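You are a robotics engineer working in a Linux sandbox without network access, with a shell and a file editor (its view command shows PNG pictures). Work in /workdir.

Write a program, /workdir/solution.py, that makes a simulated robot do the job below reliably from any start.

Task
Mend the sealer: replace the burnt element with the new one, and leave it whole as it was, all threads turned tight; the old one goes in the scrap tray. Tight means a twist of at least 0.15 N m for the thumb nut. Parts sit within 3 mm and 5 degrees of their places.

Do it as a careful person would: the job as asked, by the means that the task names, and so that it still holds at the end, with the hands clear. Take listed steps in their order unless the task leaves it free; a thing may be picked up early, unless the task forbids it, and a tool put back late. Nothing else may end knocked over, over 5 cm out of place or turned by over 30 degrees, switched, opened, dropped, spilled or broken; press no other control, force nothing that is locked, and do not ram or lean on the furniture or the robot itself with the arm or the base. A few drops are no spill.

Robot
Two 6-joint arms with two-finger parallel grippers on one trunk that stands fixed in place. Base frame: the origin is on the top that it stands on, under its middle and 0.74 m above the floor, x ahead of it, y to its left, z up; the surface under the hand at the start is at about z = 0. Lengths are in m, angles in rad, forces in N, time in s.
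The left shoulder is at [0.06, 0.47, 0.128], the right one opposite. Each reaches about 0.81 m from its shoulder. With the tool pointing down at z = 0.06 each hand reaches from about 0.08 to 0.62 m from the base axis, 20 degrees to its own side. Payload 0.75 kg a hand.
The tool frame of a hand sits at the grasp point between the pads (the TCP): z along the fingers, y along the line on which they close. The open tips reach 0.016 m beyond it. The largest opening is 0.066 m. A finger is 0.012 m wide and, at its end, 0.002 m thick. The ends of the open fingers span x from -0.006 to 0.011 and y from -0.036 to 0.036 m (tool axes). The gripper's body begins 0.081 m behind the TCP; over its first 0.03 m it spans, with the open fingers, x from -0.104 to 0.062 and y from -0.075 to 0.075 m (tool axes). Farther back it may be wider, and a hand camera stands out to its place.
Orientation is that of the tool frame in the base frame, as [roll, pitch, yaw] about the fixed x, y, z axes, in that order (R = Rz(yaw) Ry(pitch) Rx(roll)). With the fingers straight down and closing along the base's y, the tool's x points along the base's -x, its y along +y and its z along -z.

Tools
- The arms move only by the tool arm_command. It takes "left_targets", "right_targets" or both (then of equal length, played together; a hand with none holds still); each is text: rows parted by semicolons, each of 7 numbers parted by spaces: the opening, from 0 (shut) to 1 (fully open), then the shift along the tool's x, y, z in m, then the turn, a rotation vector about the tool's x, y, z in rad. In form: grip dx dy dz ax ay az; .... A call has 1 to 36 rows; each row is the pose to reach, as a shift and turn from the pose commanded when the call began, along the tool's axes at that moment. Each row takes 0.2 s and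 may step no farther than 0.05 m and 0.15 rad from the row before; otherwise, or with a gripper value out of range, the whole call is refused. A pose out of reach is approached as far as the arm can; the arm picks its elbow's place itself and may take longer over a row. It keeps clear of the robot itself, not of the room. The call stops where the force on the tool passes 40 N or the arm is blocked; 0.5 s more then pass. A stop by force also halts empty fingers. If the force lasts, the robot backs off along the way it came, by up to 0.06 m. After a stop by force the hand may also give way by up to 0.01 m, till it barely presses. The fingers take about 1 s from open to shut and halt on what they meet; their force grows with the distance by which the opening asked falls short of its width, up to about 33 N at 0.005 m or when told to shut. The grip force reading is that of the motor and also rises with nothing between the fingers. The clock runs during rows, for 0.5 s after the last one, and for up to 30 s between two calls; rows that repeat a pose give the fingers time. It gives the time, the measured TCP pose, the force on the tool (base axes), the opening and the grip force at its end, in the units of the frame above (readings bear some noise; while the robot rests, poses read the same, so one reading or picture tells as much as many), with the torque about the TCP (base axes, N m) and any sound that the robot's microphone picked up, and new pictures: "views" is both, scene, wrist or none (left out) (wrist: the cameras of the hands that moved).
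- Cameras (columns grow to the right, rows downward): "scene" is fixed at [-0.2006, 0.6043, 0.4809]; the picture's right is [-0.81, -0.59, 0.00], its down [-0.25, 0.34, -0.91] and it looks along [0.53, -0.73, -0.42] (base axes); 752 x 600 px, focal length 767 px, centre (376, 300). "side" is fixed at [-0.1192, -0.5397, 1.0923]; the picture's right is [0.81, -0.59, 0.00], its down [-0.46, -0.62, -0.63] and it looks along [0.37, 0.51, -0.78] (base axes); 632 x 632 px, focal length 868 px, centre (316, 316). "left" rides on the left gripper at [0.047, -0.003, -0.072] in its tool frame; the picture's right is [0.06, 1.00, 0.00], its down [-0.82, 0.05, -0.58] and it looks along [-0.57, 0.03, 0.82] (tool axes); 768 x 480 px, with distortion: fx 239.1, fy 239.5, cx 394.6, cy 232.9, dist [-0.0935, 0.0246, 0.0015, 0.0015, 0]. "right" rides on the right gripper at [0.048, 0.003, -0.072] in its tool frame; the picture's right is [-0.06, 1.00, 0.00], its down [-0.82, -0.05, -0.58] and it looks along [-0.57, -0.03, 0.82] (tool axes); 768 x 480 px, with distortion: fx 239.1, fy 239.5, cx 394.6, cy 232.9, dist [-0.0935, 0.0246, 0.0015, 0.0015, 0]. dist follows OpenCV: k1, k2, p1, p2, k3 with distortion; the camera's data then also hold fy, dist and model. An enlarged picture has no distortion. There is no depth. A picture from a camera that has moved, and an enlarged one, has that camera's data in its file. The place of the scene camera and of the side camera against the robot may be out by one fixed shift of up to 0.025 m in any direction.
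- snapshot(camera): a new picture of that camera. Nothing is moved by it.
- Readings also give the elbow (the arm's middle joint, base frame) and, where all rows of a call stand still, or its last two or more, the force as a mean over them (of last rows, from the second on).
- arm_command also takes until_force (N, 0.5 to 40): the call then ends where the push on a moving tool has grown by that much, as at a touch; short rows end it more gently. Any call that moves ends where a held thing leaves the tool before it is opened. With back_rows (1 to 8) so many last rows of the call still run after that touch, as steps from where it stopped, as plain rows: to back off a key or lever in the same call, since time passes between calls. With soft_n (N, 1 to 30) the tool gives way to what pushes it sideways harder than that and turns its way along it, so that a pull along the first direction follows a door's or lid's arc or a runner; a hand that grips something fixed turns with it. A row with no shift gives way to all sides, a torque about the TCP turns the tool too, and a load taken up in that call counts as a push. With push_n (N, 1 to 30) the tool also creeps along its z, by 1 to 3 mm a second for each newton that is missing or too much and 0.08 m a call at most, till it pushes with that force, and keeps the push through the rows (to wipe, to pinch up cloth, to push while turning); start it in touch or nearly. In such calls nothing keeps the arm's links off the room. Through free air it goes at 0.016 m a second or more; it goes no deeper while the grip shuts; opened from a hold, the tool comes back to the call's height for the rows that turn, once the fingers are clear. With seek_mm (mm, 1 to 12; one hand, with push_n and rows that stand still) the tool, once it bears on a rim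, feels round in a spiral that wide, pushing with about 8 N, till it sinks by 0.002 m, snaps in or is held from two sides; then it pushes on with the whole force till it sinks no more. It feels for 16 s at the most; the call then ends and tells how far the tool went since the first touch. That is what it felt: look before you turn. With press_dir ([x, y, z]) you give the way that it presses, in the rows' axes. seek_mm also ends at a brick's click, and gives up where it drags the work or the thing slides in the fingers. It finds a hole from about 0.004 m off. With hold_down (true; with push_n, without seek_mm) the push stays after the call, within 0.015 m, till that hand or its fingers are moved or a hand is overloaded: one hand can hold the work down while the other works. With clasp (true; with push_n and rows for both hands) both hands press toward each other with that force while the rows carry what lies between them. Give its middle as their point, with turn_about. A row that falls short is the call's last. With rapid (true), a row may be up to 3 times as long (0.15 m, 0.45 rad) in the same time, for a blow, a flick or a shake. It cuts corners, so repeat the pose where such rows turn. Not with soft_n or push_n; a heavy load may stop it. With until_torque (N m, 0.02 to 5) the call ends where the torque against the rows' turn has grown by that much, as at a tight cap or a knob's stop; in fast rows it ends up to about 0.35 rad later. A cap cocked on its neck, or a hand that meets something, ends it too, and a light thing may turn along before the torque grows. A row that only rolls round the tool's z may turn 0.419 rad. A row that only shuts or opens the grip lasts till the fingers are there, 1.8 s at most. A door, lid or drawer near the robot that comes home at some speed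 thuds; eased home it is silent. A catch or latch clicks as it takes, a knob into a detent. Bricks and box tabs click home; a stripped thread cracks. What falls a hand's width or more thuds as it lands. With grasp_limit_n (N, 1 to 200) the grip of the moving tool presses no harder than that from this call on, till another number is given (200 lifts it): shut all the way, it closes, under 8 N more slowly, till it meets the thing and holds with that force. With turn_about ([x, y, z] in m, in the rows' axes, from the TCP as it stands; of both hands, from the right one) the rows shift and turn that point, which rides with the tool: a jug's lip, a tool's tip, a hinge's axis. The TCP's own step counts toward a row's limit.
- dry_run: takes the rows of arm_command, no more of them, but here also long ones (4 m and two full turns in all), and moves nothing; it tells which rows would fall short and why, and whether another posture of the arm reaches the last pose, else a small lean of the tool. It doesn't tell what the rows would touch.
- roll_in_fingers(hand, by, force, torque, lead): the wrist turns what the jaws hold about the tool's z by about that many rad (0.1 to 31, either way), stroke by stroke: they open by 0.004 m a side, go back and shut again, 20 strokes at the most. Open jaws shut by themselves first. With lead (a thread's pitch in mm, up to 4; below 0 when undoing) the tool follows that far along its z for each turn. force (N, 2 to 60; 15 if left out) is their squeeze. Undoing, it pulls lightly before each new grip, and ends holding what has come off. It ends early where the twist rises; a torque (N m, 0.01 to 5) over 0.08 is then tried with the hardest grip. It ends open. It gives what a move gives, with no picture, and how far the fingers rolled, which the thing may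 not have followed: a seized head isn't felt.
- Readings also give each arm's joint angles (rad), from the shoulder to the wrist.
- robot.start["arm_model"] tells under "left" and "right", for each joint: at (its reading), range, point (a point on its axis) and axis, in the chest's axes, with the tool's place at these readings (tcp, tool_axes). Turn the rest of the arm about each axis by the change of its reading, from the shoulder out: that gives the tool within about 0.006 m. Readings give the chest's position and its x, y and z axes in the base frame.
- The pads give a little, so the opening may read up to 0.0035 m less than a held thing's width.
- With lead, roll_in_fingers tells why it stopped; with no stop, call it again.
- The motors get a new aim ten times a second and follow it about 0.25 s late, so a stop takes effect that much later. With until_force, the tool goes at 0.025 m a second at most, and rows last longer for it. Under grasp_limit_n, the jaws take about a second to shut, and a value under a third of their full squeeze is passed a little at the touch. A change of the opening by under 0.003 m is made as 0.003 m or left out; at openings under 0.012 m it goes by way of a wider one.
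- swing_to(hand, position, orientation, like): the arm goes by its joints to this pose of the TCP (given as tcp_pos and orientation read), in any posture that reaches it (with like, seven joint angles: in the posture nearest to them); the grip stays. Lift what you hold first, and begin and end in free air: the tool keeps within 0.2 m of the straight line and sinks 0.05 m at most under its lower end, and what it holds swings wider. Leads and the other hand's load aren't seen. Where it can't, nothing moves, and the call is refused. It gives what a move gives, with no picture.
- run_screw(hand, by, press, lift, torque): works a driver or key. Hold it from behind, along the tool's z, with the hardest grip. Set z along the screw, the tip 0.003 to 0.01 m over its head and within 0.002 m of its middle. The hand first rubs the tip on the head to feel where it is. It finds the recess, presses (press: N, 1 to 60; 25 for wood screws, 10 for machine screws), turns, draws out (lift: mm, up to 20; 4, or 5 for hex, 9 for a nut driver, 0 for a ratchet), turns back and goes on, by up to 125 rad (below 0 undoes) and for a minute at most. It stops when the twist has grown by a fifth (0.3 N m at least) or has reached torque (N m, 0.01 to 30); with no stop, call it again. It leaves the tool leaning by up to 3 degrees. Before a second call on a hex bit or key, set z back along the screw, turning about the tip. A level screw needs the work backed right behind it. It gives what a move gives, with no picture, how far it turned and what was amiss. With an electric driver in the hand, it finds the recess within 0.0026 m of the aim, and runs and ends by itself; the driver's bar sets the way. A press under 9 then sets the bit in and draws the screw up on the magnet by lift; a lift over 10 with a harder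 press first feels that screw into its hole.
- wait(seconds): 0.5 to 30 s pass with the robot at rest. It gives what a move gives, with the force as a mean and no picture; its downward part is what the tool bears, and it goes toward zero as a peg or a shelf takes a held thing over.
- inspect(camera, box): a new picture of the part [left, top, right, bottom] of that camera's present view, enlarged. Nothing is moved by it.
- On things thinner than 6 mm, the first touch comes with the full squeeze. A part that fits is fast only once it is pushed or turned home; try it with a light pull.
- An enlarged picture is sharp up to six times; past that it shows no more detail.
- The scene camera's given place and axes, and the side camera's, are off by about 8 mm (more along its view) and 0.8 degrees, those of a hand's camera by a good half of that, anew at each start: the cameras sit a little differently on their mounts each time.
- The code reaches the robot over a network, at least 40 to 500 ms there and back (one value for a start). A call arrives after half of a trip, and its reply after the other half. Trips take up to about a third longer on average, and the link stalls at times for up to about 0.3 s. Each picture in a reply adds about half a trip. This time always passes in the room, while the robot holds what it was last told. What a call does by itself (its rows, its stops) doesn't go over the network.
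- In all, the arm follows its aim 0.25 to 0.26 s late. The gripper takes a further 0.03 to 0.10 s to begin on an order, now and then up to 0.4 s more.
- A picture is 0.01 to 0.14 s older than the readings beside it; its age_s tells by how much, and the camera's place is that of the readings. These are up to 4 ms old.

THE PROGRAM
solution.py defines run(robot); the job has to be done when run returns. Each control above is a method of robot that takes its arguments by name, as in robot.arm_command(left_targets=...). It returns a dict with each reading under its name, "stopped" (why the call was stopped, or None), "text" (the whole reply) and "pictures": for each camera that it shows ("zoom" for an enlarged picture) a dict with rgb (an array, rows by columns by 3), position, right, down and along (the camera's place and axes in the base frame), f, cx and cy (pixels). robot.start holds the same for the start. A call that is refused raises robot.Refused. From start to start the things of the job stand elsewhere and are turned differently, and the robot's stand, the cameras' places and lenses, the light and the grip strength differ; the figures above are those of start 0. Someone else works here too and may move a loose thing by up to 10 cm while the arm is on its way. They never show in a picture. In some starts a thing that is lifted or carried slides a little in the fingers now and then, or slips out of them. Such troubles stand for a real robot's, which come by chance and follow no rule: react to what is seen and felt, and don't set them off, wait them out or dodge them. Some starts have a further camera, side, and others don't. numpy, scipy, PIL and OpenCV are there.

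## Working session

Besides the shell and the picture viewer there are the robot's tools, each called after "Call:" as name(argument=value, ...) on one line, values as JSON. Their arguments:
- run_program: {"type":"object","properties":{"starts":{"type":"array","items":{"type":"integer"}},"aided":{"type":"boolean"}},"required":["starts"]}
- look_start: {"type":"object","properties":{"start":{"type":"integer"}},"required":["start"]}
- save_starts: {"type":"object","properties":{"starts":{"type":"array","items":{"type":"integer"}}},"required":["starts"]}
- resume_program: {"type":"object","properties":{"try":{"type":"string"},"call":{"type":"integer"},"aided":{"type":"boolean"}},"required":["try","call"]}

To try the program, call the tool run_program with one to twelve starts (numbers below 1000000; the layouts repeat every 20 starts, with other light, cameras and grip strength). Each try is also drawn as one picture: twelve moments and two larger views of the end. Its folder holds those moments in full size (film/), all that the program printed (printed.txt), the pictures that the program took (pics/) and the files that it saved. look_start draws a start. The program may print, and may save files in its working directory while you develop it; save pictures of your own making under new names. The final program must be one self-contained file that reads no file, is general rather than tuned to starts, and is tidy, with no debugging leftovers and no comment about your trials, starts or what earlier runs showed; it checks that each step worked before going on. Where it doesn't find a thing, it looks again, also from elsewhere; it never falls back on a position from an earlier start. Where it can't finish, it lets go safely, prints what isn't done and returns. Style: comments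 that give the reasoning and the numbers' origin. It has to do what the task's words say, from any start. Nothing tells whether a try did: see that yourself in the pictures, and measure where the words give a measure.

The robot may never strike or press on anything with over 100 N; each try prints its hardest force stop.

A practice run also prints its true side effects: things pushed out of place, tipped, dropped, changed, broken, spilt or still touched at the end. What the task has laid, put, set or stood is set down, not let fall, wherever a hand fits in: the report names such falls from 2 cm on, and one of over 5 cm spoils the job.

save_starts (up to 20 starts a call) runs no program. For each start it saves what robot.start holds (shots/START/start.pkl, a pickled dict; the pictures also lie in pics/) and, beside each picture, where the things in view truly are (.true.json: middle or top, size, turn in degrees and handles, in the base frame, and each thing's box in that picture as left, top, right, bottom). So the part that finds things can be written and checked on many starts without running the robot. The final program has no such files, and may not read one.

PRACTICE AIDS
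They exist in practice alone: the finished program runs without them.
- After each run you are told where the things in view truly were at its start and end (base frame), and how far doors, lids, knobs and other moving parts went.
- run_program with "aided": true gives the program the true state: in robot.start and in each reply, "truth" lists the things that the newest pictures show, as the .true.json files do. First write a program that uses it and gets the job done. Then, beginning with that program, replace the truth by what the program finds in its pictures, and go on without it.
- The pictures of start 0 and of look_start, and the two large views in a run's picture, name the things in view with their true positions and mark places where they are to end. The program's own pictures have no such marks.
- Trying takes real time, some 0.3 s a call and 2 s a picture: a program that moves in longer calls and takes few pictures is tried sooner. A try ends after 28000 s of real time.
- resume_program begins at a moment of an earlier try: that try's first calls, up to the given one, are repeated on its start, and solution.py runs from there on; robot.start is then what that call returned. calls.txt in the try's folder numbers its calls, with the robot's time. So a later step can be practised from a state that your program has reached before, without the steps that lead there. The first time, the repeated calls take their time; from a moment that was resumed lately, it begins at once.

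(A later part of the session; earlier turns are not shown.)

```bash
                if np.median(heights[-5:]) > 4.5 * MM:
                    break
                raise Setback(f'the {nut.name} does not come off')
            hand.roll(-STROKE, -0.5)
            self.regrip(hand, nut, STROKE)
            heights.append(nut.error()[1])
        note('heights', mm(heights))  # DEV
        hand.roll(0, -0.5)
        hand.roll(-1.5, -1, -10 * MM, 0.14)
        nut.taken_by(hand)
        self.check(hand, nut)
        if nut.error()[1] < nut.entry - 1.5 * MM:
            hand.roll(hand.q[ROLL])
            nut.left_at(None)
            nut.seated = True
            raise Setback(f'the {nut.name} is still on its thread')
        self.lift(hand, nut, 3 * MM)

    def screw_down(self, hand, nut):
        """Whole strokes, and short steps over the last 2 mm: the twist rises by 0.1 N m in 0.1 rad once the nut is
        home, and at about 0.55 N m the pads ride over its corners."""
        idle = np.median(hand.idle_twists)
        for _ in range(14):
            if nut.error()[1] > 2 * MM:
                hand.roll(STROKE, 1, 1 * MM)
                note('  stroke twist %.2f idle %.2f' % (hand.twist, idle))  # DEV
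            else:
                twists = []  # DEV
                while hand.q[ROLL] < STROKE:
                    hand.roll(hand.q[ROLL] + (0.1 if hand.twist - idle > 0.07 else 0.25), 0.5)
                    twists.append(hand.twist)  # DEV
                    if hand.twist - idle > TIGHT:
                        note('twists', np.round(twists, 2))  # DEV
                        self.let_go(hand, nut, None)
                        return self.check(hand, nut)
            self.regrip(hand, nut, -STROKE)
        raise Setback(f'the {nut.name} does not get tight')

    # -- the steps: each can be begun again from wherever a setback has left things --

    def find_the_sealer(self):
        pictures = self.robot.start['pictures']
        for _ in range(3):
            found = self.find_sealer([View(picture) for picture in pictures.values()], flat([0.3, 0, 0]), 0.2)
            if found is not None:
                for hand in (self.left, self.right):
                    hand.rebase(found)
                self.working = self.left
                return
            for hand in (self.left, self.right):
                hand.move(downward([0.16, hand.place[1], max(hand.place[2], 0.2) + 0.02]))
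            pictures = {camera: self.robot.snapshot(camera=camera)['pictures'][camera] for camera in pictures}
        raise Setback('the sealer cannot be seen')

    def get_ready(self):
        """The black fingers show best against the bare table."""
        for hand, y in ((self.left, 0.25), (self.right, -0.05)):
            for x, yaw in ((-0.14, 0), (-0.17, 0), (-0.14, hand.facing)):
                self.travel(hand, downward([x, y, 0.2], yaw), FULL_GAP)
                if hand.find_fingers():
                    break
            else:
                raise Setback(f'the {hand.side} camera does not show its fingertips')
        self.check(self.use(self.right), self.sealer, self.cover)

    def take_nut_off(self, nut):
        hand = self.use(self.right)
        if nut.seated:
            self.close_on(hand, nut)
            self.unscrew(hand, nut)
        self.set_down(self.take(nut, hand), nut, nut.aside)

    def take_cover_off(self):
        self.set_down(self.take(self.cover, self.right), self.cover, self.cover.aside)

    def scrap_element(self):
        if not self.tray.seen:
            self.find(self.use(self.left), self.tray)
        hand = self.take(self.burnt, self.left)
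        self.set_down(hand, self.burnt, flat([0, 0, TRAY_FLOOR - ELEMENT[0, 2]]), self.tray)
        inside = apply(inv(self.tray.pose) @ self.burnt.pose, corners_of(ELEMENT))
        if (abs(inside[:, :2]) > TRAY[1, :2]).any():
            raise Setback('the burnt element is not in the tray')

    def put_nut_on(self, nut):
        hand = self.use(self.right)
        if nut.seated:
            self.close_on(hand, nut)
        else:
            self.mount(self.take(nut, hand), nut)
            nut.left_at(None)
            nut.seated = True
        self.screw_down(hand, nut)

    def steps(self):
        return [('find the sealer', self.find_the_sealer),
                ('get the hands ready', self.get_ready),
                *[(f'take off the {nut.name}', partial(self.take_nut_off, nut)) for nut in self.nuts],
                ('take off the cover', self.take_cover_off),
                ('put the burnt element in the scrap tray', self.scrap_element),
                ('put in the new element', partial(self.put_on, self.fresh, self.right, self.left)),
                ('put the cover back', partial(self.put_on, self.cover, self.right)),
                *[(f'screw the {nut.name} back on', partial(self.put_nut_on, nut)) for nut in self.nuts[::-1]],
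                ('take the hands clear', lambda: self.park(self.working))]

    # -- when something has gone wrong --

    def load(self):
        """The part that the working hand still holds. One that has slipped out has to be looked for."""
        for part in self.loose:
            if part.hand is not None:
                if part.hand.gap > part.width - 5 * MM and part.hand.opening == 0:
                    return part
                part.left_at(part.levels[0])
                part.seen = False
        return None

    def recover(self):
        """Come clear of whatever the hand is at, and find the sealer again."""
        hand = self.working
        if hand is not None:
            hand.take(self.robot.wait(seconds=1))
            if self.load() is None and hand.opening == 0:
                hand.grip(min(hand.gap + 7 * MM, 31 * MM))
            if hand.place[2] < TRAVEL:
                hand.sink(-15 * MM)
            self.survey(hand)

    def give_up(self):
        """Lay down what is held, and take the hand clear."""
        if self.working is not None:
            for step in (self.recover,
                         lambda: self.load() and self.set_down(self.working, self.load(), self.load().aside),
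                         lambda: self.park(self.working)):
                try:
                    step()
                except (Setback, self.robot.Refused) as trouble:
                    print(f'While stopping: {trouble}.')
E
sed -i 's/^import itertools$/import itertools\nfrom functools import partial/' src/a_geom.py
cat >> src/dev.py <<'E'
def sealer_truth(robot):
    s=getattr(robot,'truth',{}).get('spare sealer')
    if not s: return ''
    k=(*s['centre'][:2],s['yaw'],s['tilt'])
    if robot.__dict__.get('was')==k: return ''
    robot.was=k; return 'SEALER AT %s'%str(k)
def watch(hand,route):
    pts=np.concatenate([apply(P,np.linspace([x,b[0,1],z],[x,b[1,1],z],30)) for P,b in ((LEVER_OPEN,LEVER),(np.eye(4),POSTS)) for x in b[:,0] for z in b[:,2]])
    if hand.side=='right' and abs(hand.from_base[0,3])>.05:
        d=[(distance(s,pts),k,i) for i,q in enumerate(route) if i%2==0 or i==len(route)-1 for k,s in enumerate(hand.solids(q,hand.gap))]
        if min(d)[0]<.010: note('  CLOSE',mm(min(d)[0]),'solid',min(d)[1],'row',min(d)[2],'of',len(route),tl(hand.tool_at(route[min(d)[2]])))
E
python - <<'E'
s=open('/workdir/src/dev.py').read()
s=s.replace("            P=np.eye(4) if hand and view.steady else fit.pose\n","            P=fit.pose\n")
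open('/workdir/src/dev.py','w').write(s)
E
cat > x6.py <<'E'

FROM=None
def run(robot):
    k=0
    if FROM: robot,(job,k)=load(FROM,robot)
    else: robot=Counted(robot); job=Job(robot)
    steps=job.steps()
    try:
        for i in range(k,len(steps)):
            what,step=steps[i]; note('=====',what,'pic',len(LOG))
            for attempt in range(4):
                try:
                    if attempt: job.recover()
                    step(); break
                except (Setback,robot.Refused) as e:
                    print('SETBACK',what,':',e,'call',robot.n); note('SETBACK',e,'call',robot.n)
                    keep('scene',robot.snapshot(camera='scene')['pictures']['scene'],{})
            else:
                job.give_up(); print('NOT DONE',what); return
            save(str(i+1),robot,[job,i+1])
        print('DONE')
    finally: dump()
E
sh build.sh x6.py
cat > t15.py <<'E'
from solution import *
from t9 import truth
class Rb: pass
for s in range(20):
    T=truth(s); r=Rb(); r.start=pickle.load(open('shots/%d/start.pkl'%s,'rb')); j=Job(r)
    t=T['spare sealer']; S=flat([*t['centre'][:2],0],(t['yaw']+90)*DEG)@pose([.006,.025,0]); e=T['new element']
    j.left.rebase(S); j.right.rebase(S); j.working=j.right
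    j.fresh.pose=inv(S)@flat([*e['centre'][:2],.025],wrapped((e['yaw']+90)*DEG,np.pi))
    h=j.choose_grasp(j.fresh,(j.right,j.left)); g=j.fresh.grasp(h); l=T['leaflet']
    Lf=inv(S)@flat([*l['centre'][:2],0],(l['yaw']+90)*DEG)
    pts=apply(Lf,np.array([[-.0965+z*.36,y,z] for z in np.linspace(0,.265,25) for y in np.linspace(-.21,.21,40)]))
    lf=lambda h,g,gap: min(distance(x,pts) for x in h.solids(h.joints_for(g),gap))
    hb=j.choose_grasp(j.burnt,(j.left,))
    print(s,h.side,j.fresh.end,dg(j.fresh.lean),'room',mm([j.room(h,raised(g,z),.03) for z in (0,.045)]),'roll %.1f'%h.joints_for(g)[5],'leaflet',mm(lf(h,g,.03)),'burnt',j.burnt.end,dg(j.burnt.lean),'| vant',mm([j.room(j.right,v,.066) for _,v in j.vantages(j.right)]),mm(min(lf(j.right,v,.066) for _,v in j.vantages(j.right))),mm(min(j.room(j.left,v,.066) for _,v in j.vantages(j.left))))
E
python t15.py
```

```text
0 left -1 [0.0] room [46.6 38.6] roll -0.9 leaflet [12.8] burnt -1 [0.0] | vant [61.3 85.7 68.0 60.4 12.5 55.4] [44.0] [61.2]
1 right -1 [10.0] room [12.1 19.5] roll 1.8 leaflet [38.2] burnt -1 [0.0] | vant [76.8 85.7 68.0 60.4 38.0 55.8] [58.2] [55.1]
2 right 1 [5.0] room [15.9 21.0] roll -0.8 leaflet [25.3] burnt -1 [0.0] | vant [76.7 85.7 68.0 60.4 38.1 55.8] [34.3] [55.0]
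3 right 1 [0.0] room [15.5 23.4] roll -0.6 leaflet [30.7] burnt -1 [0.0] | vant [76.6 85.7 68.0 60.4 38.1 55.8] [44.0] [55.2]
4 right 1 [5.0] room [15.4 19.5] roll -0.6 leaflet [24.8] burnt -1 [0.0] | vant [76.7 85.7 68.0 60.4 38.1 55.8] [39.9] [55.1]
5 right 1 [15.0] room [18.9 21.8] roll -0.6 leaflet [33.5] burnt -1 [0.0] | vant [76.7 85.7 68.0 60.4 38.0 55.8] [55.0] [55.0]
6 right -1 [5.0] room [16.9 21.2] roll 2.8 leaflet [44.5] burnt -1 [0.0] | vant [76.6 85.7 68.0 60.4 38.2 55.8] [65.8] [55.1]
7 right -1 [15.0] room [18.2 21.1] roll 2.5 leaflet [58.2] burnt -1 [0.0] | vant [76.6 85.7 68.0 60.4 38.2 55.8] [70.1] [55.1]
8 right -1 [10.0] room [17.6 20.6] roll 2.5 leaflet [59.7] burnt -1 [0.0] | vant [76.6 85.7 68.0 60.4 38.1 55.8] [66.0] [55.0]
9 right -1 [10.0] room [13.4 19.9] roll 2.5 leaflet [21.9] burnt -1 [0.0] | vant [57.4 85.7 68.0 60.4 22.8 50.0] [41.4] [61.2]
10 right 1 [5.0] room [16.8 20.5] roll -0.9 leaflet [12.5] burnt -1 [0.0] | vant [76.7 85.7 68.0 60.4 38.2 55.8] [39.3] [55.1]
11 left -1 [-5.0] room [10.4 31.3] roll -0.8 leaflet [65.1] burnt -1 [0.0] | vant [61.5 85.7 68.0 60.4 12.3 55.4] [61.2] [61.2]
12 right 1 [0.0] room [14.4 20.7] roll -0.7 leaflet [22.9] burnt -1 [0.0] | vant [76.7 85.7 68.0 60.4 38.2 55.8] [38.2] [55.1]
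13 right 1 [5.0] room [14.2 17.2] roll -1.1 leaflet [30.5] burnt -1 [0.0] | vant [76.7 85.7 68.0 60.4 38.0 55.8] [57.5] [55.0]
14 right -1 [5.0] room [4.1 14.9] roll 2.6 leaflet [56.7] burnt -1 [0.0] | vant [61.2 85.7 68.0 60.4 12.4 55.4] [45.1] [61.2]
15 right 1 [15.0] room [21.3 24.2] roll -0.6 leaflet [46.2] burnt -1 [0.0] | vant [76.7 85.7 68.0 60.4 38.2 55.8] [58.0] [55.1]
16 right -1 [10.0] room [20.4 23.7] roll 2.7 leaflet [44.5] burnt -1 [0.0] | vant [76.6 85.7 68.0 60.4 37.9 55.8] [55.7] [55.1]
17 right 1 [0.0] room [7.2 15.1] roll -0.7 leaflet [38.7] burnt -1 [0.0] | vant [57.4 85.7 68.0 60.4 22.7 50.0] [38.4] [61.1]
18 right -1 [15.0] room [16.1 22.0] roll 3.0 leaflet [33.3] burnt -1 [0.0] | vant [76.7 85.7 68.0 60.4 38.3 55.8] [65.6] [55.0]
19 right 1 [5.0] room [8.8 16.5] roll -1.1 leaflet [34.2] burnt -1 [0.0] | vant [76.6 85.7 68.0 60.4 38.2 55.8] [44.0] [55.0]
```

```bash
cd /workdir; ls; wc -l src/*.py x6.py solution.py; cat build.sh; cat show.sh
```

```text
base.py
build.sh
kin.py
lab.py
last.py
last.sh
lib0.py
mod0.py
mont.py
my
notes.txt
pics
plot.py
runs
shots
show.sh
solution.py
src
src_017
src_old
start0
t1.py
t10.py
t11.py
t12.py
t13.py
t14.py
t15.py
t16.py
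t17.py
t2.py
t3.py
t4.py
t5.py
t6.py
t7.py
t8.py
t9.py
vis.py
x0.py
x1.py
x2.py
x3.py
x4.py
x5.py
x6.py
x7.py
x8.py
   115 src/a_geom.py
   275 src/b_vision.py
   130 src/c_shapes.py
   344 src/d_hand.py
    97 src/dev.py
   609 src/e_job.py
    22 x6.py
  1592 solution.py
  3184 total
#!/bin/sh
cat src/a_geom.py src/dev.py src/b_vision.py src/c_shapes.py src/d_hand.py src/e_job.py "$@" > solution.py
#!/bin/sh
# show.sh run from-pattern to-pattern
f=$(ls -d runs/$1|head -1)/notes.txt
awk "/$2/{p=1} p{print} p&&/$3/{exit}" $f | sed 's/thumb nut at the /nut_/; s/  measure /  m /; s/share //; s/ element/_el/; s/-0\.0/0/g; s/0\.0\b/0/g' | cut -c1-${4:-175}
```

```bash
cd /workdir; cat src/a_geom.py src/dev.py; cat x6.py 2>/dev/null || cat src/x6.py
```

```text
import itertools
from functools import partial

import cv2
import numpy as np
from scipy.ndimage import gaussian_filter1d
from scipy.spatial import ConvexHull
from scipy.spatial.transform import Rotation

MM = 0.001
DEG = np.pi / 180
X, Y, Z = np.eye(3)


class Setback(Exception):
    """A step did not work; it may when it is tried again."""


# ---------------------------------------------------------------------------------------------
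# Poses (4 x 4 matrices)
# ---------------------------------------------------------------------------------------------

def rot(vector):
    return Rotation.from_rotvec(vector).as_matrix()


def rotvec(matrix):
    return Rotation.from_matrix(matrix).as_rotvec()


def pose(place=(0, 0, 0), axes=np.eye(3)):
    result = np.eye(4)
    result[:3, :3] = axes
    result[:3, 3] = place
    return result


def squared_up(axes):
    """The rotation nearest to three rounded axes, given as rows."""
    u, _, v = np.linalg.svd(np.array(axes, float).T)
    return u @ v


def inv(t):
    return pose(-t[:3, :3].T @ t[:3, 3], t[:3, :3].T)


def apply(t, points):
    return np.asarray(points, float) @ t[:3, :3].T + t[:3, 3]


def small(six):
    """The pose for a shift and a rotation vector."""
    return pose(six[:3], rot(six[3:]))


def six(t):
    return np.r_[t[:3, 3], rotvec(t[:3, :3])]


def twist(a, b):
    """Shift and turn from pose a to pose b, along the axes of their common frame."""
    return np.r_[b[:3, 3] - a[:3, 3], rotvec(b[:3, :3] @ a[:3, :3].T)]


def raised(t, height):
    return pose(height * Z) @ t


def unit(v):
    return v / (np.linalg.norm(v, axis=-1, keepdims=True) + 1e-12)


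def flat(place, yaw=0.0):
    """A level pose."""
    return pose(place, rot(yaw * Z))


def yaw_of(t):
    return np.arctan2(t[1, 0], t[0, 0])


def wrapped(angle, period):
    return (angle + period / 2) % period - period / 2


def tilt_of(t):
    return np.arccos(np.clip(t[2, 2], -1, 1))


def levelled(t, height):
    return flat([t[0, 3], t[1, 3], height], yaw_of(t))


def box(x, y, z):
    """The low and the high corner, from three ranges in mm."""
    return np.array([x, y, z], float).T * MM


def corners_of(low_and_high):
    return np.array(list(itertools.product(*low_and_high.T)))


def distance(corners, points):
    """About how far the nearest of the points lies outside the convex solid with these corners."""
    planes = ConvexHull(corners).equations
    return (points @ planes[:, :3].T + planes[:, 3]).max(1).min()


def downward(place, yaw=0.0, lean=0.0):
    """Tool pose with the fingers down. At yaw 0 they close along y and the camera looks toward +x;
    lean swings the fingertips away from the camera's side, about the line on which they close."""
    return pose(place, rot(yaw * Z) @ np.diag([-1.0, 1.0, -1.0]) @ rot(-lean * Y))


import pickle
np.set_printoptions(precision=4,suppress=True,linewidth=170)
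LOG=[]; MOVES=[]; SETTLES=[]
def keep(name,pic,d,**kw): LOG.append((name,pic,dict({k:v for k,v in d.items() if k not in ('pictures','text')},**kw)))
def dump(): [e[2].pop('hold',0) for e in LOG]; pickle.dump(LOG,open('log.pkl','wb')); pickle.dump((MOVES,SETTLES),open('moves.pkl','wb'))
def mm(v): return '['+' '.join('%.1f'%x for x in np.ravel(v)*1e3)+']'
def dg(v): return '['+' '.join('%.1f'%x for x in np.degrees(np.ravel(v)))+']'
def ps(t): return mm(t[:3,3])+dg(rotvec(t[:3,:3]))
def tl(t): return mm(t[:3,3])+dg(t[:2,2])
def overlay(fit,view,im=None,scale=1):
    if im is None: im=cv2.resize(view.rgb[:,:,::-1].astype(np.uint8),None,fx=scale,fy=scale,interpolation=cv2.INTER_CUBIC)
    sightings,error,limit,seen=fit.dev; k=0
    for s in sightings:
        n=len(s[1])
        if s[0] is view and id(view) in seen:
            edges,ins,st=seen[id(view)]; inl=np.zeros(len(ins),bool); inl[np.where(st)[0]]=(abs(error)<limit)[k:k+n]
            for p,o,i in zip(view.pixels(apply(fit.pose,edges.points)),ins,inl):
                if o: cv2.circle(im,tuple(((p+.5)*scale*8-4).astype(int)),8,(0,255,0) if i else (0,0,255),-1,cv2.LINE_AA,3)
        k+=n
    return im
def residuals(fit):
    sightings,error,limit,seen=fit.dev; names=np.concatenate([seen[id(s[0])][0].names[seen[id(s[0])][2]] for s in sightings])
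    return ' '.join('%s %.1f'%(k,np.median(error[names==k])) for k in sorted(set(names)))
class Counted:
    def __init__(s,r,n=0): s.r,s.n,s.start,s.Refused,s.truth=r,n,r.start,r.Refused,{t['name']:t for t in r.start.get('truth',[])}
    def __getattr__(s,k):
        f=getattr(s.r,k)
        def g(**kw):
            s.n+=1; d=f(**kw)
            s.truth.update({t['name']:t for t in d.get('truth',[]) or []}); s.last=d
            if d.get('truth'): s.nuts=[t for t in d['truth'] if t['name']=='thumb nut']
            if 'sound' in d.get('text','') or 'heard' in d.get('text',''): note('SOUND',[l for l in d['text'].split('\n') if 'sound' in l or 'heard' in l])
            return d
        return g
def plain(o):
    if isinstance(o,Counted): return ('@robot',)
    if isinstance(o,(Fit,View)): return None
    if isinstance(o,dict): return {k:plain(v) for k,v in o.items()}
    if type(o) is list: return [plain(v) for v in o]
    if callable(o) and getattr(o,'__name__',None) in globals(): return ('@fn',o.__name__)
    if type(o).__module__==Counted.__module__ and hasattr(o,'__dict__') and not callable(o):
        if id(o) in SEEN: return ('@ref',id(o))
        SEEN.add(id(o)); return ('@obj',type(o).__name__,id(o),plain(o.__dict__))
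    return o
def revive(o,robot,refs):
    if type(o) is tuple and o and type(o[0]) is str:
        if o[0]=='@robot': return robot
        if o[0]=='@fn': return globals()[o[1]]
        if o[0]=='@ref': return refs[o[1]]
        if o[0]=='@obj':
            c=globals()[o[1]]; x=refs[o[2]]=c.__new__(c); x.__dict__.update(revive(o[3],robot,refs)); return x
    if isinstance(o,dict): return {k:revive(v,robot,refs) for k,v in o.items()}
    if type(o) is list: return [revive(v,robot,refs) for v in o]
    return o
SEEN=set()
def save(name,robot,things):
    SEEN.clear(); st=dict(robot.start); 
    pickle.dump((robot.n,st,plain(things)),open('ck_%s.pkl'%name,'wb')); note('CHECKPOINT',name,'call',robot.n)
def load(path,robot):
    n,st,things=pickle.load(open(path,'rb')); r=Counted(robot,n); r.start=st
    return r,revive(things,r,{})

NOTES=open('notes.txt','w')
def note(*a): print(*a,file=NOTES,flush=True)
detail=note
def shown(name,view,hand,fit):
    key=id(view)
    if not (LOG and LOG[-1][2].get('key')==key):
        LOG.append(('',view.picture,dict(key=key,camera=view.camera,dots=[],hold=view)))
        if len(LOG)>1: LOG[-2][2].pop('hold',None)
    d=LOG[-1][2]; LOG[-1]=((LOG[-1][0]+' '+name).strip(),LOG[-1][1],d)
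    if hand: d.update(tool=hand.tool,gap=hand.gap,q=hand.q)
    sightings,error,limit,seen=fit.dev
    if id(view) in seen:
        edges,ins,st=seen[id(view)]
        if len(error)==st.sum():
            inl=np.zeros(len(ins),bool); inl[np.where(st)[0]]=abs(error)<limit
            P=fit.pose
            d['dots'].append((view.pixels(apply(P,edges.points))[ins],inl[ins]))
def truth_of(robot,part):
    T=getattr(robot,'truth',{}); n={'cover':'element cover'}.get(part.name,part.name)
    if 'nut' in n: n='thumb nut'
    if n not in T or 'spare sealer' not in T: return ''
    s=T['spare sealer']; S=flat([*s['centre'][:2],0],(s['yaw']+90)*DEG)@pose([.006,.025,0]); t=T[n]
    if 'nut' in n and robot.__dict__.get('nuts'): t=min(robot.nuts,key=lambda t:np.linalg.norm(apply(inv(S),t['centre'])-part.place))
    return 'TRUE %s top %.0f yaw %.0f tilt %.0f'%(mm(apply(inv(S),t['centre'])[:2]),t['foot_top_z'][1]*1e3,t['yaw']-s['yaw'],t['tilt'])
def sealer_truth(robot):
    s=getattr(robot,'truth',{}).get('spare sealer')
    if not s: return ''
    k=(*s['centre'][:2],s['yaw'],s['tilt'])
    if robot.__dict__.get('was')==k: return ''
    robot.was=k; return 'SEALER AT %s'%str(k)
def watch(hand,route):
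    pts=np.concatenate([apply(P,np.linspace([x,b[0,1],z],[x,b[1,1],z],30)) for P,b in ((LEVER_OPEN,LEVER),(np.eye(4),POSTS)) for x in b[:,0] for z in b[:,2]])
    if hand.side=='right' and abs(hand.from_base[0,3])>.05:
        d=[(distance(s,pts),k,i) for i,q in enumerate(route) if i%2==0 or i==len(route)-1 for k,s in enumerate(hand.solids(q,hand.gap))]
        if min(d)[0]<.010: note('  CLOSE',mm(min(d)[0]),'solid',min(d)[1],'row',min(d)[2],'of',len(route),tl(hand.tool_at(route[min(d)[2]])))

FROM=None
def run(robot):
    k=0
    if FROM: robot,(job,k)=load(FROM,robot)
    else: robot=Counted(robot); job=Job(robot)
    steps=job.steps()
    try:
        for i in range(k,len(steps)):
            what,step=steps[i]; note('=====',what,'pic',len(LOG))
            for attempt in range(4):
                try:
                    if attempt: job.recover()
                    step(); break
                except (Setback,robot.Refused) as e:
                    print('SETBACK',what,':',e,'call',robot.n); note('SETBACK',e,'call',robot.n)
                    keep('scene',robot.snapshot(camera='scene')['pictures']['scene'],{})
            else:
                job.give_up(); print('NOT DONE',what); return
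            save(str(i+1),robot,[job,i+1])
        print('DONE')
    finally: dump()
```

```bash
cd /workdir; cat src/b_vision.py src/c_shapes.py
```

```text
# ---------------------------------------------------------------------------------------------
# Pictures, and fitting the edges of a known shape to them
# ---------------------------------------------------------------------------------------------

class View:
    """One picture with its lens. `camera` is the camera's pose, at first as the robot gives it."""

    def __init__(self, picture):
        self.rgb = picture['rgb'].astype(np.float32)
        self.height, self.width = self.rgb.shape[:2]
        self.focal = np.array([picture['f'], picture.get('fy', picture['f'])])
        self.centre = np.array([picture['cx'], picture['cy']])
        self.dist = np.array(picture.get('dist', np.zeros(5)), float)
        self.camera = pose(picture['position'],
                           squared_up([picture['right'], picture['down'], picture['along']]))
        self.blocked = np.zeros((self.height, self.width), bool)
        self.close = False
        self.white = np.percentile(self.rgb[::4, ::4].min(-1), 99.5)

    def project(self, points):
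        """Pixels of points given in the camera's frame."""
        z = np.maximum(points[..., 2], 1e-4)
        x, y = np.clip(points[..., 0] / z, -4, 4), np.clip(points[..., 1] / z, -4, 4)
        k1, k2, p1, p2, k3 = self.dist
        r = x * x + y * y
        gain = 1 + r * (k1 + r * (k2 + r * k3))
        return np.stack([x * gain + 2 * p1 * x * y + p2 * (r + 2 * x * x),
                         y * gain + p1 * (r + 2 * y * y) + 2 * p2 * x * y], -1) * self.focal + self.centre

    def pixels(self, points):
        return self.project(apply(inv(self.camera), points))

    def rays(self, pixels):
        """Lines of sight through pixels, along the axes of the frame that the camera stands in."""
        lens = np.array([[self.focal[0], 0, self.centre[0]], [0, self.focal[1], self.centre[1]], [0, 0, 1]])
        xy = cv2.undistortPointsIter(np.asarray(pixels, float).reshape(-1, 1, 2), lens, self.dist,
                                     None, None, (cv2.TERM_CRITERIA_COUNT, 20, 0))[:, 0]
        return np.c_[xy, np.ones(len(xy))] @ self.camera[:3, :3].T

    def on_level(self, pixels, height):
        rays, eye = self.rays(pixels), self.camera[:3, 3]
        return eye + rays * ((height - eye[2]) / np.minimum(rays[:, 2], -1e-3))[:, None]

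    def clear(self, pixels, margin=4):
        """Which pixels lie in the picture and are not behind the fingers."""
        u, v = np.moveaxis(np.round(pixels).astype(int), -1, 0)
        inside = (u >= margin) & (v >= margin) & (u < self.width - margin) & (v < self.height - margin)
        return inside & ~self.blocked[np.clip(v, 0, self.height - 1), np.clip(u, 0, self.width - 1)]

    def colours(self, pixels):
        grid = np.clip(pixels, -9, 9999).astype(np.float32)
        return cv2.remap(self.rgb, grid[..., 0], grid[..., 1], cv2.INTER_LINEAR, borderMode=cv2.BORDER_REPLICATE)


# An edge is known by a quality that is greater inside the shape than outside. All are ratios, so
# that the brightness of the light drops out; the constants keep dark pixels' grain in check.

def blue(rgb):
    return (rgb[..., 2] - rgb[..., 0]) / (rgb.sum(-1) + 25)


def warm(rgb):
    return -blue(rgb)


def light(rgb):
    # The second term stretches the near-whites, which a bright picture squeezes together.
    return 0.3 * np.log(rgb.sum(-1) + 30) - 0.08 * np.log(800 - rgb.sum(-1))


def dark(rgb):
    return -light(rgb)


def behind(points, eye, low, high):
    """Which points the box from low to high hides from the eye."""
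    sight = np.where(abs(points - eye) < 1e-9, 1e-9, points - eye)
    a, b = (np.array(low) - eye) / sight, (np.array(high) - eye) / sight
    enter, leave = np.minimum(a, b).max(1), np.maximum(a, b).min(1)
    return (enter < leave) & (enter < 0.999) & (leave > 0)


class Edges:
    """Points along a shape's edges, each with the edge's direction, its outward side and its quality."""

    def __init__(self):
        self.points, self.along, self.outward = np.zeros((3, 0, 3))
        self.quality = np.zeros(0, object)
        self.names = np.zeros(0, object)  # DEV
        self.name = ''  # DEV

    def add(self, points, along, outward, quality):
        self.points = np.r_[self.points, points]
        self.along = np.r_[self.along, np.broadcast_to(along, points.shape)]
        self.outward = np.r_[self.outward, np.broadcast_to(outward, points.shape)]
        self.quality = np.r_[self.quality, np.full(len(points), quality, object)]
        self.names = np.r_[self.names, np.full(len(points), self.name, object)]  # DEV

    def keep(self, which):
        self.points, self.along = self.points[which], self.along[which]
        self.outward, self.quality = self.outward[which], self.quality[which]
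        self.names = self.names[which]  # DEV
        return self

    def include(self, other, placed):
        self.add(apply(placed, other.points), other.along @ placed[:3, :3].T, other.outward @ placed[:3, :3].T, other.quality)
        self.names[len(self.names) - len(other.names):] = other.names  # DEV

    def line(self, a, b, outward, quality, step=3 * MM):
        a, b = np.array(a, float), np.array(b, float)
        count = max(2, int(np.linalg.norm(b - a) / step))
        self.add(a + (b - a) * (np.arange(count)[:, None] + 0.5) / count, unit(b - a), outward, quality)

    def rectangle(self, low, high, height, quality, step=4 * MM):
        corners = np.array([[low[0], low[1], height], [high[0], low[1], height],
                            [high[0], high[1], height], [low[0], high[1], height]])
        for a, b in zip(corners, np.roll(corners, -1, 0)):
            self.name = self.name[:4] + ''.join('-.+'[int(c) + 1] for c in np.round(np.cross(unit(b - a), Z)))  # DEV
            self.line(a, b, np.cross(unit(b - a), Z), quality, min(step, np.linalg.norm(b - a) / 6))

    def circle(self, centre, radius, quality, count=16):
        angles = np.arange(count) * 2 * np.pi / count
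        outward = np.c_[np.cos(angles), np.sin(angles), 0 * angles]
        self.add(np.array(centre) + radius * outward, np.cross(Z, outward), outward, quality)

    def outline(self, low, high, radius, eye, quality, step=4 * MM, foot=True):
        """The outline, seen from the eye, of a box whose edges are rounded by the radius."""
        core = np.array([np.array(low) + radius, np.array(high) - radius])
        for axis, si, sj in itertools.product(range(3), (0, 1), (0, 1)):
            i, j = (axis + 1) % 3, (axis + 2) % 3
            corner = np.zeros(3)
            corner[[i, j]] = 2 * si - 1, 2 * sj - 1
            a = np.where(corner > 0, core[1], core[0])
            facing = corner * (eye - a) > radius
            if facing[i] == facing[j] or (corner[2] < 0 and not foot):
                continue
            sight = (eye - a) * abs(corner)
            sine = radius / np.linalg.norm(sight)
            normal = np.cross(np.eye(3)[axis], unit(sight))
            normal = normal * np.sign(normal @ corner) * np.sqrt(1 - sine ** 2) + unit(sight) * sine
            a = a + radius * normal
            self.name = self.name[:4] + ''.join('-.+'[int(c) + 1] for c in corner)  # DEV
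            length = (core[1] - core[0]) * (1 - abs(corner))
            if length.max() > step:
                self.line(a, a + length, normal, quality, min(step, length.max() / 8))


def find_edges(view, edges, to_camera, reach):
    """Search up to `reach` pixels to both sides of each edge point for a step in its quality.
    Gives the pixels found, the edges' normals there, which points are in sight and which had a step."""
    points = apply(to_camera, edges.points)
    pixels = view.project(points)
    along = unit(view.project(points + 1e-4 * edges.along @ to_camera[:3, :3].T) - pixels)
    outward = view.project(points + 1e-4 * edges.outward @ to_camera[:3, :3].T) - pixels
    normal = np.c_[along[:, 1], -along[:, 0]]
    normal *= np.sign((outward * normal).sum(1))[:, None]
    offsets = np.arange(-reach - 2, reach + 2.01, 0.5)
    probes = pixels[:, None] + offsets[None, :, None] * normal[:, None]
    rgb = sum(view.colours(probes + k * along[:, None]) for k in (-1, 0, 1)) / 3
    value = np.zeros(rgb.shape[:2], np.float32)
    for quality in set(edges.quality):
        value[edges.quality == quality] = quality(rgb[edges.quality == quality])
    step = gaussian_filter1d(value[:, :-8] - value[:, 8:], 1.0, axis=1)
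    # Of two like steps the one nearer to the expected place wins.
    score = np.where(view.clear(probes[:, 4:-4]), step * (1 - 0.4 * (offsets[4:-4] / reach) ** 2), -1)
    best, rows = score.argmax(1), np.arange(len(points))
    # The ratios shift a blurred edge toward its darker side; the change of colour itself does not.
    window = best[:, None] + np.arange(9)
    near = rgb[rows[:, None], window]
    change = np.maximum((np.diff(near, axis=1) * (near[:, -1:] - near[:, :1])).sum(-1), 0) ** 2 + 1e-9
    offset = (change * (offsets[window[:, :-1]] + 0.25)).sum(1) / change.sum(1)
    stepped = score[rows, best] > 0.03
    # Where the lamp's glare has burnt out both sides of an edge, the lack of a step says nothing.
    glare = rgb[:, abs(offsets) <= 1.5].min((1, 2)) > max(170, 0.9 * view.white)
    in_sight = view.clear(pixels) & (points[:, 2] > 0.02) & (stepped | ~glare)
    return pixels + offset[:, None] * normal, normal, in_sight, in_sight & stepped


class Fit:
    """The pose of a shape that lays its edges on those in the pictures.

    shape(eye) gives the edges to be seen from a point in the shape's frame. The pose starts at
    `start` and is drawn toward `expected` as the covariance `spread` (shift and turn along the
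    shape's own axes) says. The search narrows from `reach` pixels of a plain picture to two.
    Of the `visible` edge points, `count` lie on an edge in the end; `share` is their part."""

    def __init__(self, views, shape, expected, spread, reach=8, start=None):
        self.expected, self.prior = expected, spread
        self.pose = expected if start is None else start
        stiffness = np.linalg.inv(spread)
        reaches = [reach]
        while reaches[-1] > 1.5:
            reaches.append(reaches[-1] * 0.65)
        for reach in reaches + reaches[-1:]:
            sightings = [self.sight(view, shape, reach) for view in views]
            for tolerance in (1.2, 0.8, 0.5, 0.35):
                slope, error, limit = self.errors(sightings, tolerance)
                # Errors along one edge go together, so a point counts as if good to 1.5 pixels only.
                weight = np.maximum(0, 1 - (error / limit) ** 2) ** 2 / (1.5 + 0.2 * reach) ** 2
                information = slope.T @ (slope * weight[:, None]) + stiffness
                pull = slope.T @ (weight * error) + stiffness @ six(inv(self.pose) @ expected)
                self.pose = self.pose @ small(np.linalg.solve(information, pull))
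        self.spread = np.linalg.inv(information)
        self.count = int((abs(error) < limit).sum())
        self.visible = sum(s[-1] for s in sightings)
        self.share = self.count / max(1, self.visible)
        self.dev = sightings, error, limit, self.seen  # DEV

    def sight(self, view, shape, reach):
        zoom = max(1.0, view.focal[0] / 239) if view.close else 1.0
        edges = shape(apply(inv(self.pose), view.camera[:3, 3]))
        if len(edges.points) == 0:
            return view, edges.points, np.zeros((0, 2)), np.zeros((0, 2)), 1, zoom, 0
        reach = int(np.ceil(max(2, reach * zoom)))
        found, normal, in_sight, stepped = find_edges(view, edges, inv(view.camera) @ self.pose, reach)
        self.seen = getattr(self, 'seen', {}); self.seen[id(view)] = (edges, in_sight, stepped)  # DEV
        return view, edges.points[stepped], found[stepped], normal[stepped], reach, zoom, in_sight.sum()

    def errors(self, sightings, tolerance):
        slopes, errors, limits = [], [], []
        for view, points, found, normal, reach, zoom, _ in sightings:
            to_camera = inv(view.camera) @ self.pose
            placed = apply(to_camera, points)
            pixels = view.project(placed)
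            shift = np.stack([((view.project(placed + 1e-6 * axis) - pixels) * normal).sum(1) / 1e-6
                              for axis in to_camera[:3, :3].T], 1)
            slopes.append(np.c_[shift, np.cross(points, shift)])
            errors.append(((found - pixels) * normal).sum(1))
            limits.append(np.full(len(points), max(1.2 * np.sqrt(zoom), reach * tolerance)))
        return np.concatenate(slopes), np.concatenate(errors), np.concatenate(limits)


def spread_of(shift, turn):
    """A covariance from standard deviations; each is one number or three."""
    return np.diag(np.r_[np.broadcast_to(shift, 3), np.broadcast_to(turn, 3)] ** 2)



def search(view, edges, expected, radius, swing, blur, hidden=None):
    """The level poses at which an outline, laid at the expected height, best matches a picture.

    They lie within `radius` and `swing` of the expected pose and are good to about `blur`. Each edge point
    votes with the step in its quality across the edge; the votes are capped so that no one stark edge wins."""
    sight = expected[:3, 3] - view.camera[:3, 3]
    cell, span = blur / 1.5, np.linalg.norm(edges.points[:, :2], axis=1).max()
    margin = (abs(edges.points[:, 2]).max() + 2 * blur) * np.linalg.norm(sight) / abs(sight[2])
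    n, rim = int(radius / cell), int((span + margin) / cell) + 2
    ticks = np.arange(-n - rim, n + rim + 1) * cell
    grid = expected[:3, 3] + ticks[:, None, None] * X + ticks[None, :, None] * Y
    pixels = view.pixels(grid)
    clear = view.clear(pixels)
    if hidden:
        clear &= ~hidden(grid.reshape(-1, 3)).reshape(clear.shape)
    rgb = view.colours(pixels)
    values = {quality: np.where(clear, quality(rgb), np.nan).astype(np.float32) for quality in set(edges.quality)}
    some = slice(None, None, max(1, len(edges.points) // 70))
    steps = int(swing * span / blur)
    best, best_yaw = np.full((2, 2 * n + 1, 2 * n + 1), -1.0)
    for yaw in yaw_of(expected) + np.linspace(-swing, swing, 2 * steps + 1) * (steps > 0):
        inner, outer = ((edges.points + side * blur * edges.outward)[some] @ rot(yaw * Z).T for side in (-1, 1))
        # Edges below the top are seen where the line of sight to them meets its level.
        inner, outer = (np.round((p - p[:, 2:] * sight / sight[2]) / cell).astype(int) + rim for p in (inner, outer))
        score = np.zeros(best.shape, np.float32)
        for quality, (i, j, _), (k, m, _) in zip(edges.quality[some], inner, outer):
            step = values[quality][i:i + 2 * n + 1, j:j + 2 * n + 1] - values[quality][k:k + 2 * n + 1, m:m + 2 * n + 1]
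            score += np.where(step == step, np.clip(step, -0.08, 0.08), 0)
        best_yaw[score > best] = yaw
        best = np.maximum(best, score)
    poses = []
    for _ in range(4):
        i, j = np.unravel_index(best.argmax(), best.shape)
        poses.append(flat(grid[i + rim, j + rim], best_yaw[i, j]))
        best[max(0, i - 4):i + 5, max(0, j - 4):j + 5] = -1
    return poses


# ---------------------------------------------------------------------------------------------
# The shapes, as measured in enlarged pictures. The sealer's frame lies on the table under the middle
# of the element: y runs along the element away from the hinge, the studs are toward -x. A loose
# part's frame lies in the middle of its top, with y along its length.
# ---------------------------------------------------------------------------------------------

BODY = box((-54, 42), (-193, 143), (4, 58))
POSTS = box((-26, 26), (-187, -159), (58, 112))
LEVER = box((-17, 17), (0, 300), (-20, 12))  # the sealer's arm with its pad, along y from the hinge
LEVER_OPEN = pose([0, -173 * MM, 98 * MM], rot(125 * DEG * X))
STUDS = np.array([[-34, -70, 0], [-34, 70, 0]]) * MM
STUD_TOP, PIN_TOP = 72 * MM, 71.3 * MM
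ELEMENT = box((-7, 7), (-98, 98), (-9, 0))
ELEMENT_HOLES = np.array([[0, -88, 0], [0, 88, 0]]) * MM
CHANNEL = box((-12.4, 12.4), (-102, 102), (-19, 0))
FLANGE = box((-50, -12.4), (-102, 102), (-19, -16.5))
COVER_HOLES = STUDS + FLANGE[1, 2] * Z
NUT = box((-13, 13), (-13, 13), (-18, 0))
TRAY = box((-50, 50), (-125, 125), (-25, 0))
TRAY_FLOOR = 4 * MM

# In the tool's frame, for the finger on the +y side of shut jaws.
TIP = 16 * MM
TIP_CORNERS = np.array([[8.7, -0.3, 16], [-1.35, -0.3, 16], [8.7, 1.26, 16]]) * MM
FINGER_HULLS = [np.array(h) * MM for h in (
    [[8.7, 0, 16], [-1.4, 0, 16], [8.7, 1.6, 16], [15.6, 18, -20], [-28, 6.8, -60], [-28, 30, -60], [23, 30, -60]],
    [[16, 7, -27], [16, 30, -27], [22, 7, -60], [22, 50, -60], [20, 40, -39], [-28, 7, -60], [-28, 50, -60]])]
# The gripper's body and its camera, in the tool's frame.
GRIPPER = [box((-104, 62), (-75, 75), (-125, -81)), box((35, 100), (-25, 25), (-135, -60))]
# The arm's links are 104 mm wide at the elbow; 6 mm a side are added for the error of the readings.
# x runs from a link's joint to the next, y along the joint's axis.
UPPER_ARM = np.array([[x, y, z] for y in (-56, 56) for x, z in ((-25, -25), (-25, 25), (295, -25), (335, -25), (315, 85))]) * MM
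FOREARM = np.array([[x, side * y, z] for side in (-1, 1) for z in (-24, 24) for x, y in ((-24, 58), (70, 58), (200, 28))]) * MM


def finger_hulls(gap):
    return [(hull + gap / 2 * Y) * [1, side, 1] for hull in FINGER_HULLS for side in (-1, 1)]


def finger_edges(gap):
    edges = Edges()
    for side in (-1, 1):
        mirror = np.array([1, side, 1])
        front, back, outer = TIP_CORNERS + gap / 2 * Y
        for a, b, outward in ((front, back, [0, -1, 0.3]),
                              (outer, outer + np.array([4.87, 11.43, -25]) * MM, [0.3, 1, 0.3]),
                              (back, back + np.array([-8.88, 2.49, -25]) * MM, [-0.3, -1, 0])):
            edges.line(a * mirror, b * mirror, outward * mirror, dark, 0.7 * MM)
    return edges


def sealer_edges(eye):
    """The blue body, the steel rail under the element, and the studs."""
    edges = Edges()
    edges.name = 'body'  # DEV
    edges.outline(*BODY, 5 * MM, eye, blue, foot=False)
    edges.name = 'rail'  # DEV
    edges.rectangle((-5 * MM, -98 * MM), (5 * MM, 98 * MM), 64 * MM, warm, 6 * MM)
    for stud in STUDS:
        away = unit((stud - eye) * (X + Y))
        across = np.cross(Z, away)
        edges.name = 'stud'  # DEV
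        for side in (across, -across):
            edges.line(stud + 2.9 * MM * side + 60 * MM * Z, stud + 2.9 * MM * side + 69 * MM * Z, side, warm, 1.5 * MM)
        # The tip is chamfered: from above its shoulder is the outline, from a slant its flat end.
        steep = np.linalg.norm((stud - eye)[:2]) < 0.45 * (eye[2] - STUD_TOP)
        radius, height = (2.9 * MM, STUD_TOP - 2 * MM) if steep else (2 * MM, STUD_TOP)
        outward = np.array([rot(angle * Z) @ away for angle in np.linspace(-0.8, 0.8, 6)])
        edges.name = 'stip%d' % steep  # DEV
        edges.add(stud + radius * outward + height * Z, np.cross(Z, outward), outward, warm)
    return edges


def cover_edges(eye):
    """The orange strip on the channel, and the steel flange with its two holes."""
    edges = Edges()
    edges.name = 'cstr'  # DEV
    edges.outline(CHANNEL[0] * (X + Y) - 1.6 * MM * Z, CHANNEL[1], 0.5 * MM, eye, warm)
    low, high = FLANGE
    corners = np.array([[high[0], low[1]], low[:2], [low[0], high[1]], high[:2]])
    for a, b, outward in zip(corners, corners[1:], (-Y, -X, Y)):
        edges.name = 'cfl' + ''.join('-.+'[int(c) + 1] for c in outward)  # DEV
        edges.line([*a, high[2]], [*b, high[2]], outward, light, 4 * MM)
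    edges.name = 'chole'  # DEV
    for hole in COVER_HOLES:
        edges.circle(hole, 4 * MM, dark)
    return edges.keep(~behind(edges.points, eye, CHANNEL[0] + MM, CHANNEL[1] - MM))


def element_edges(eye, quality):
    """A bar with a darker ribbon along its top and a hole near each end."""
    edges = Edges()
    edges.name = 'etop'  # DEV
    edges.outline(*ELEMENT, 0.1 * MM, eye, quality)
    edges.name = 'erib'  # DEV
    edges.rectangle((-1.5 * MM, -83 * MM), (1.5 * MM, 83 * MM), 0, dark, 6 * MM)
    edges.name = 'ehole'  # DEV
    for hole in ELEMENT_HOLES:
        edges.circle(hole, 2.7 * MM, dark)
    return edges


def new_element_edges(eye):
    return element_edges(eye, light)


def burnt_element_edges(eye):
    return element_edges(eye, warm)


def nut_edges(eye):
    """The top of a twelve-sided brass knob, and its dark bore."""
    edges = Edges()
    angles = np.arange(13) * np.pi / 6
    corners = NUT[1, 0] * np.c_[np.cos(angles), np.sin(angles), 0 * angles]
    for a, b in zip(corners, corners[1:]):
        edges.name = 'top%d' % ((eye - a) @ (a + b) > 0)  # DEV
        edges.line(a, b, unit(a + b), warm, 1.1 * MM)
    edges.name = 'bore'  # DEV
    edges.circle((0, 0, 0), 3.3 * MM, dark, 24)
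    return edges


def tray_edges(eye):
    edges = Edges()
    edges.name = 'tray'  # DEV
    edges.outline(*TRAY, 3 * MM, eye, dark, 6 * MM, foot=False)
    return edges
```

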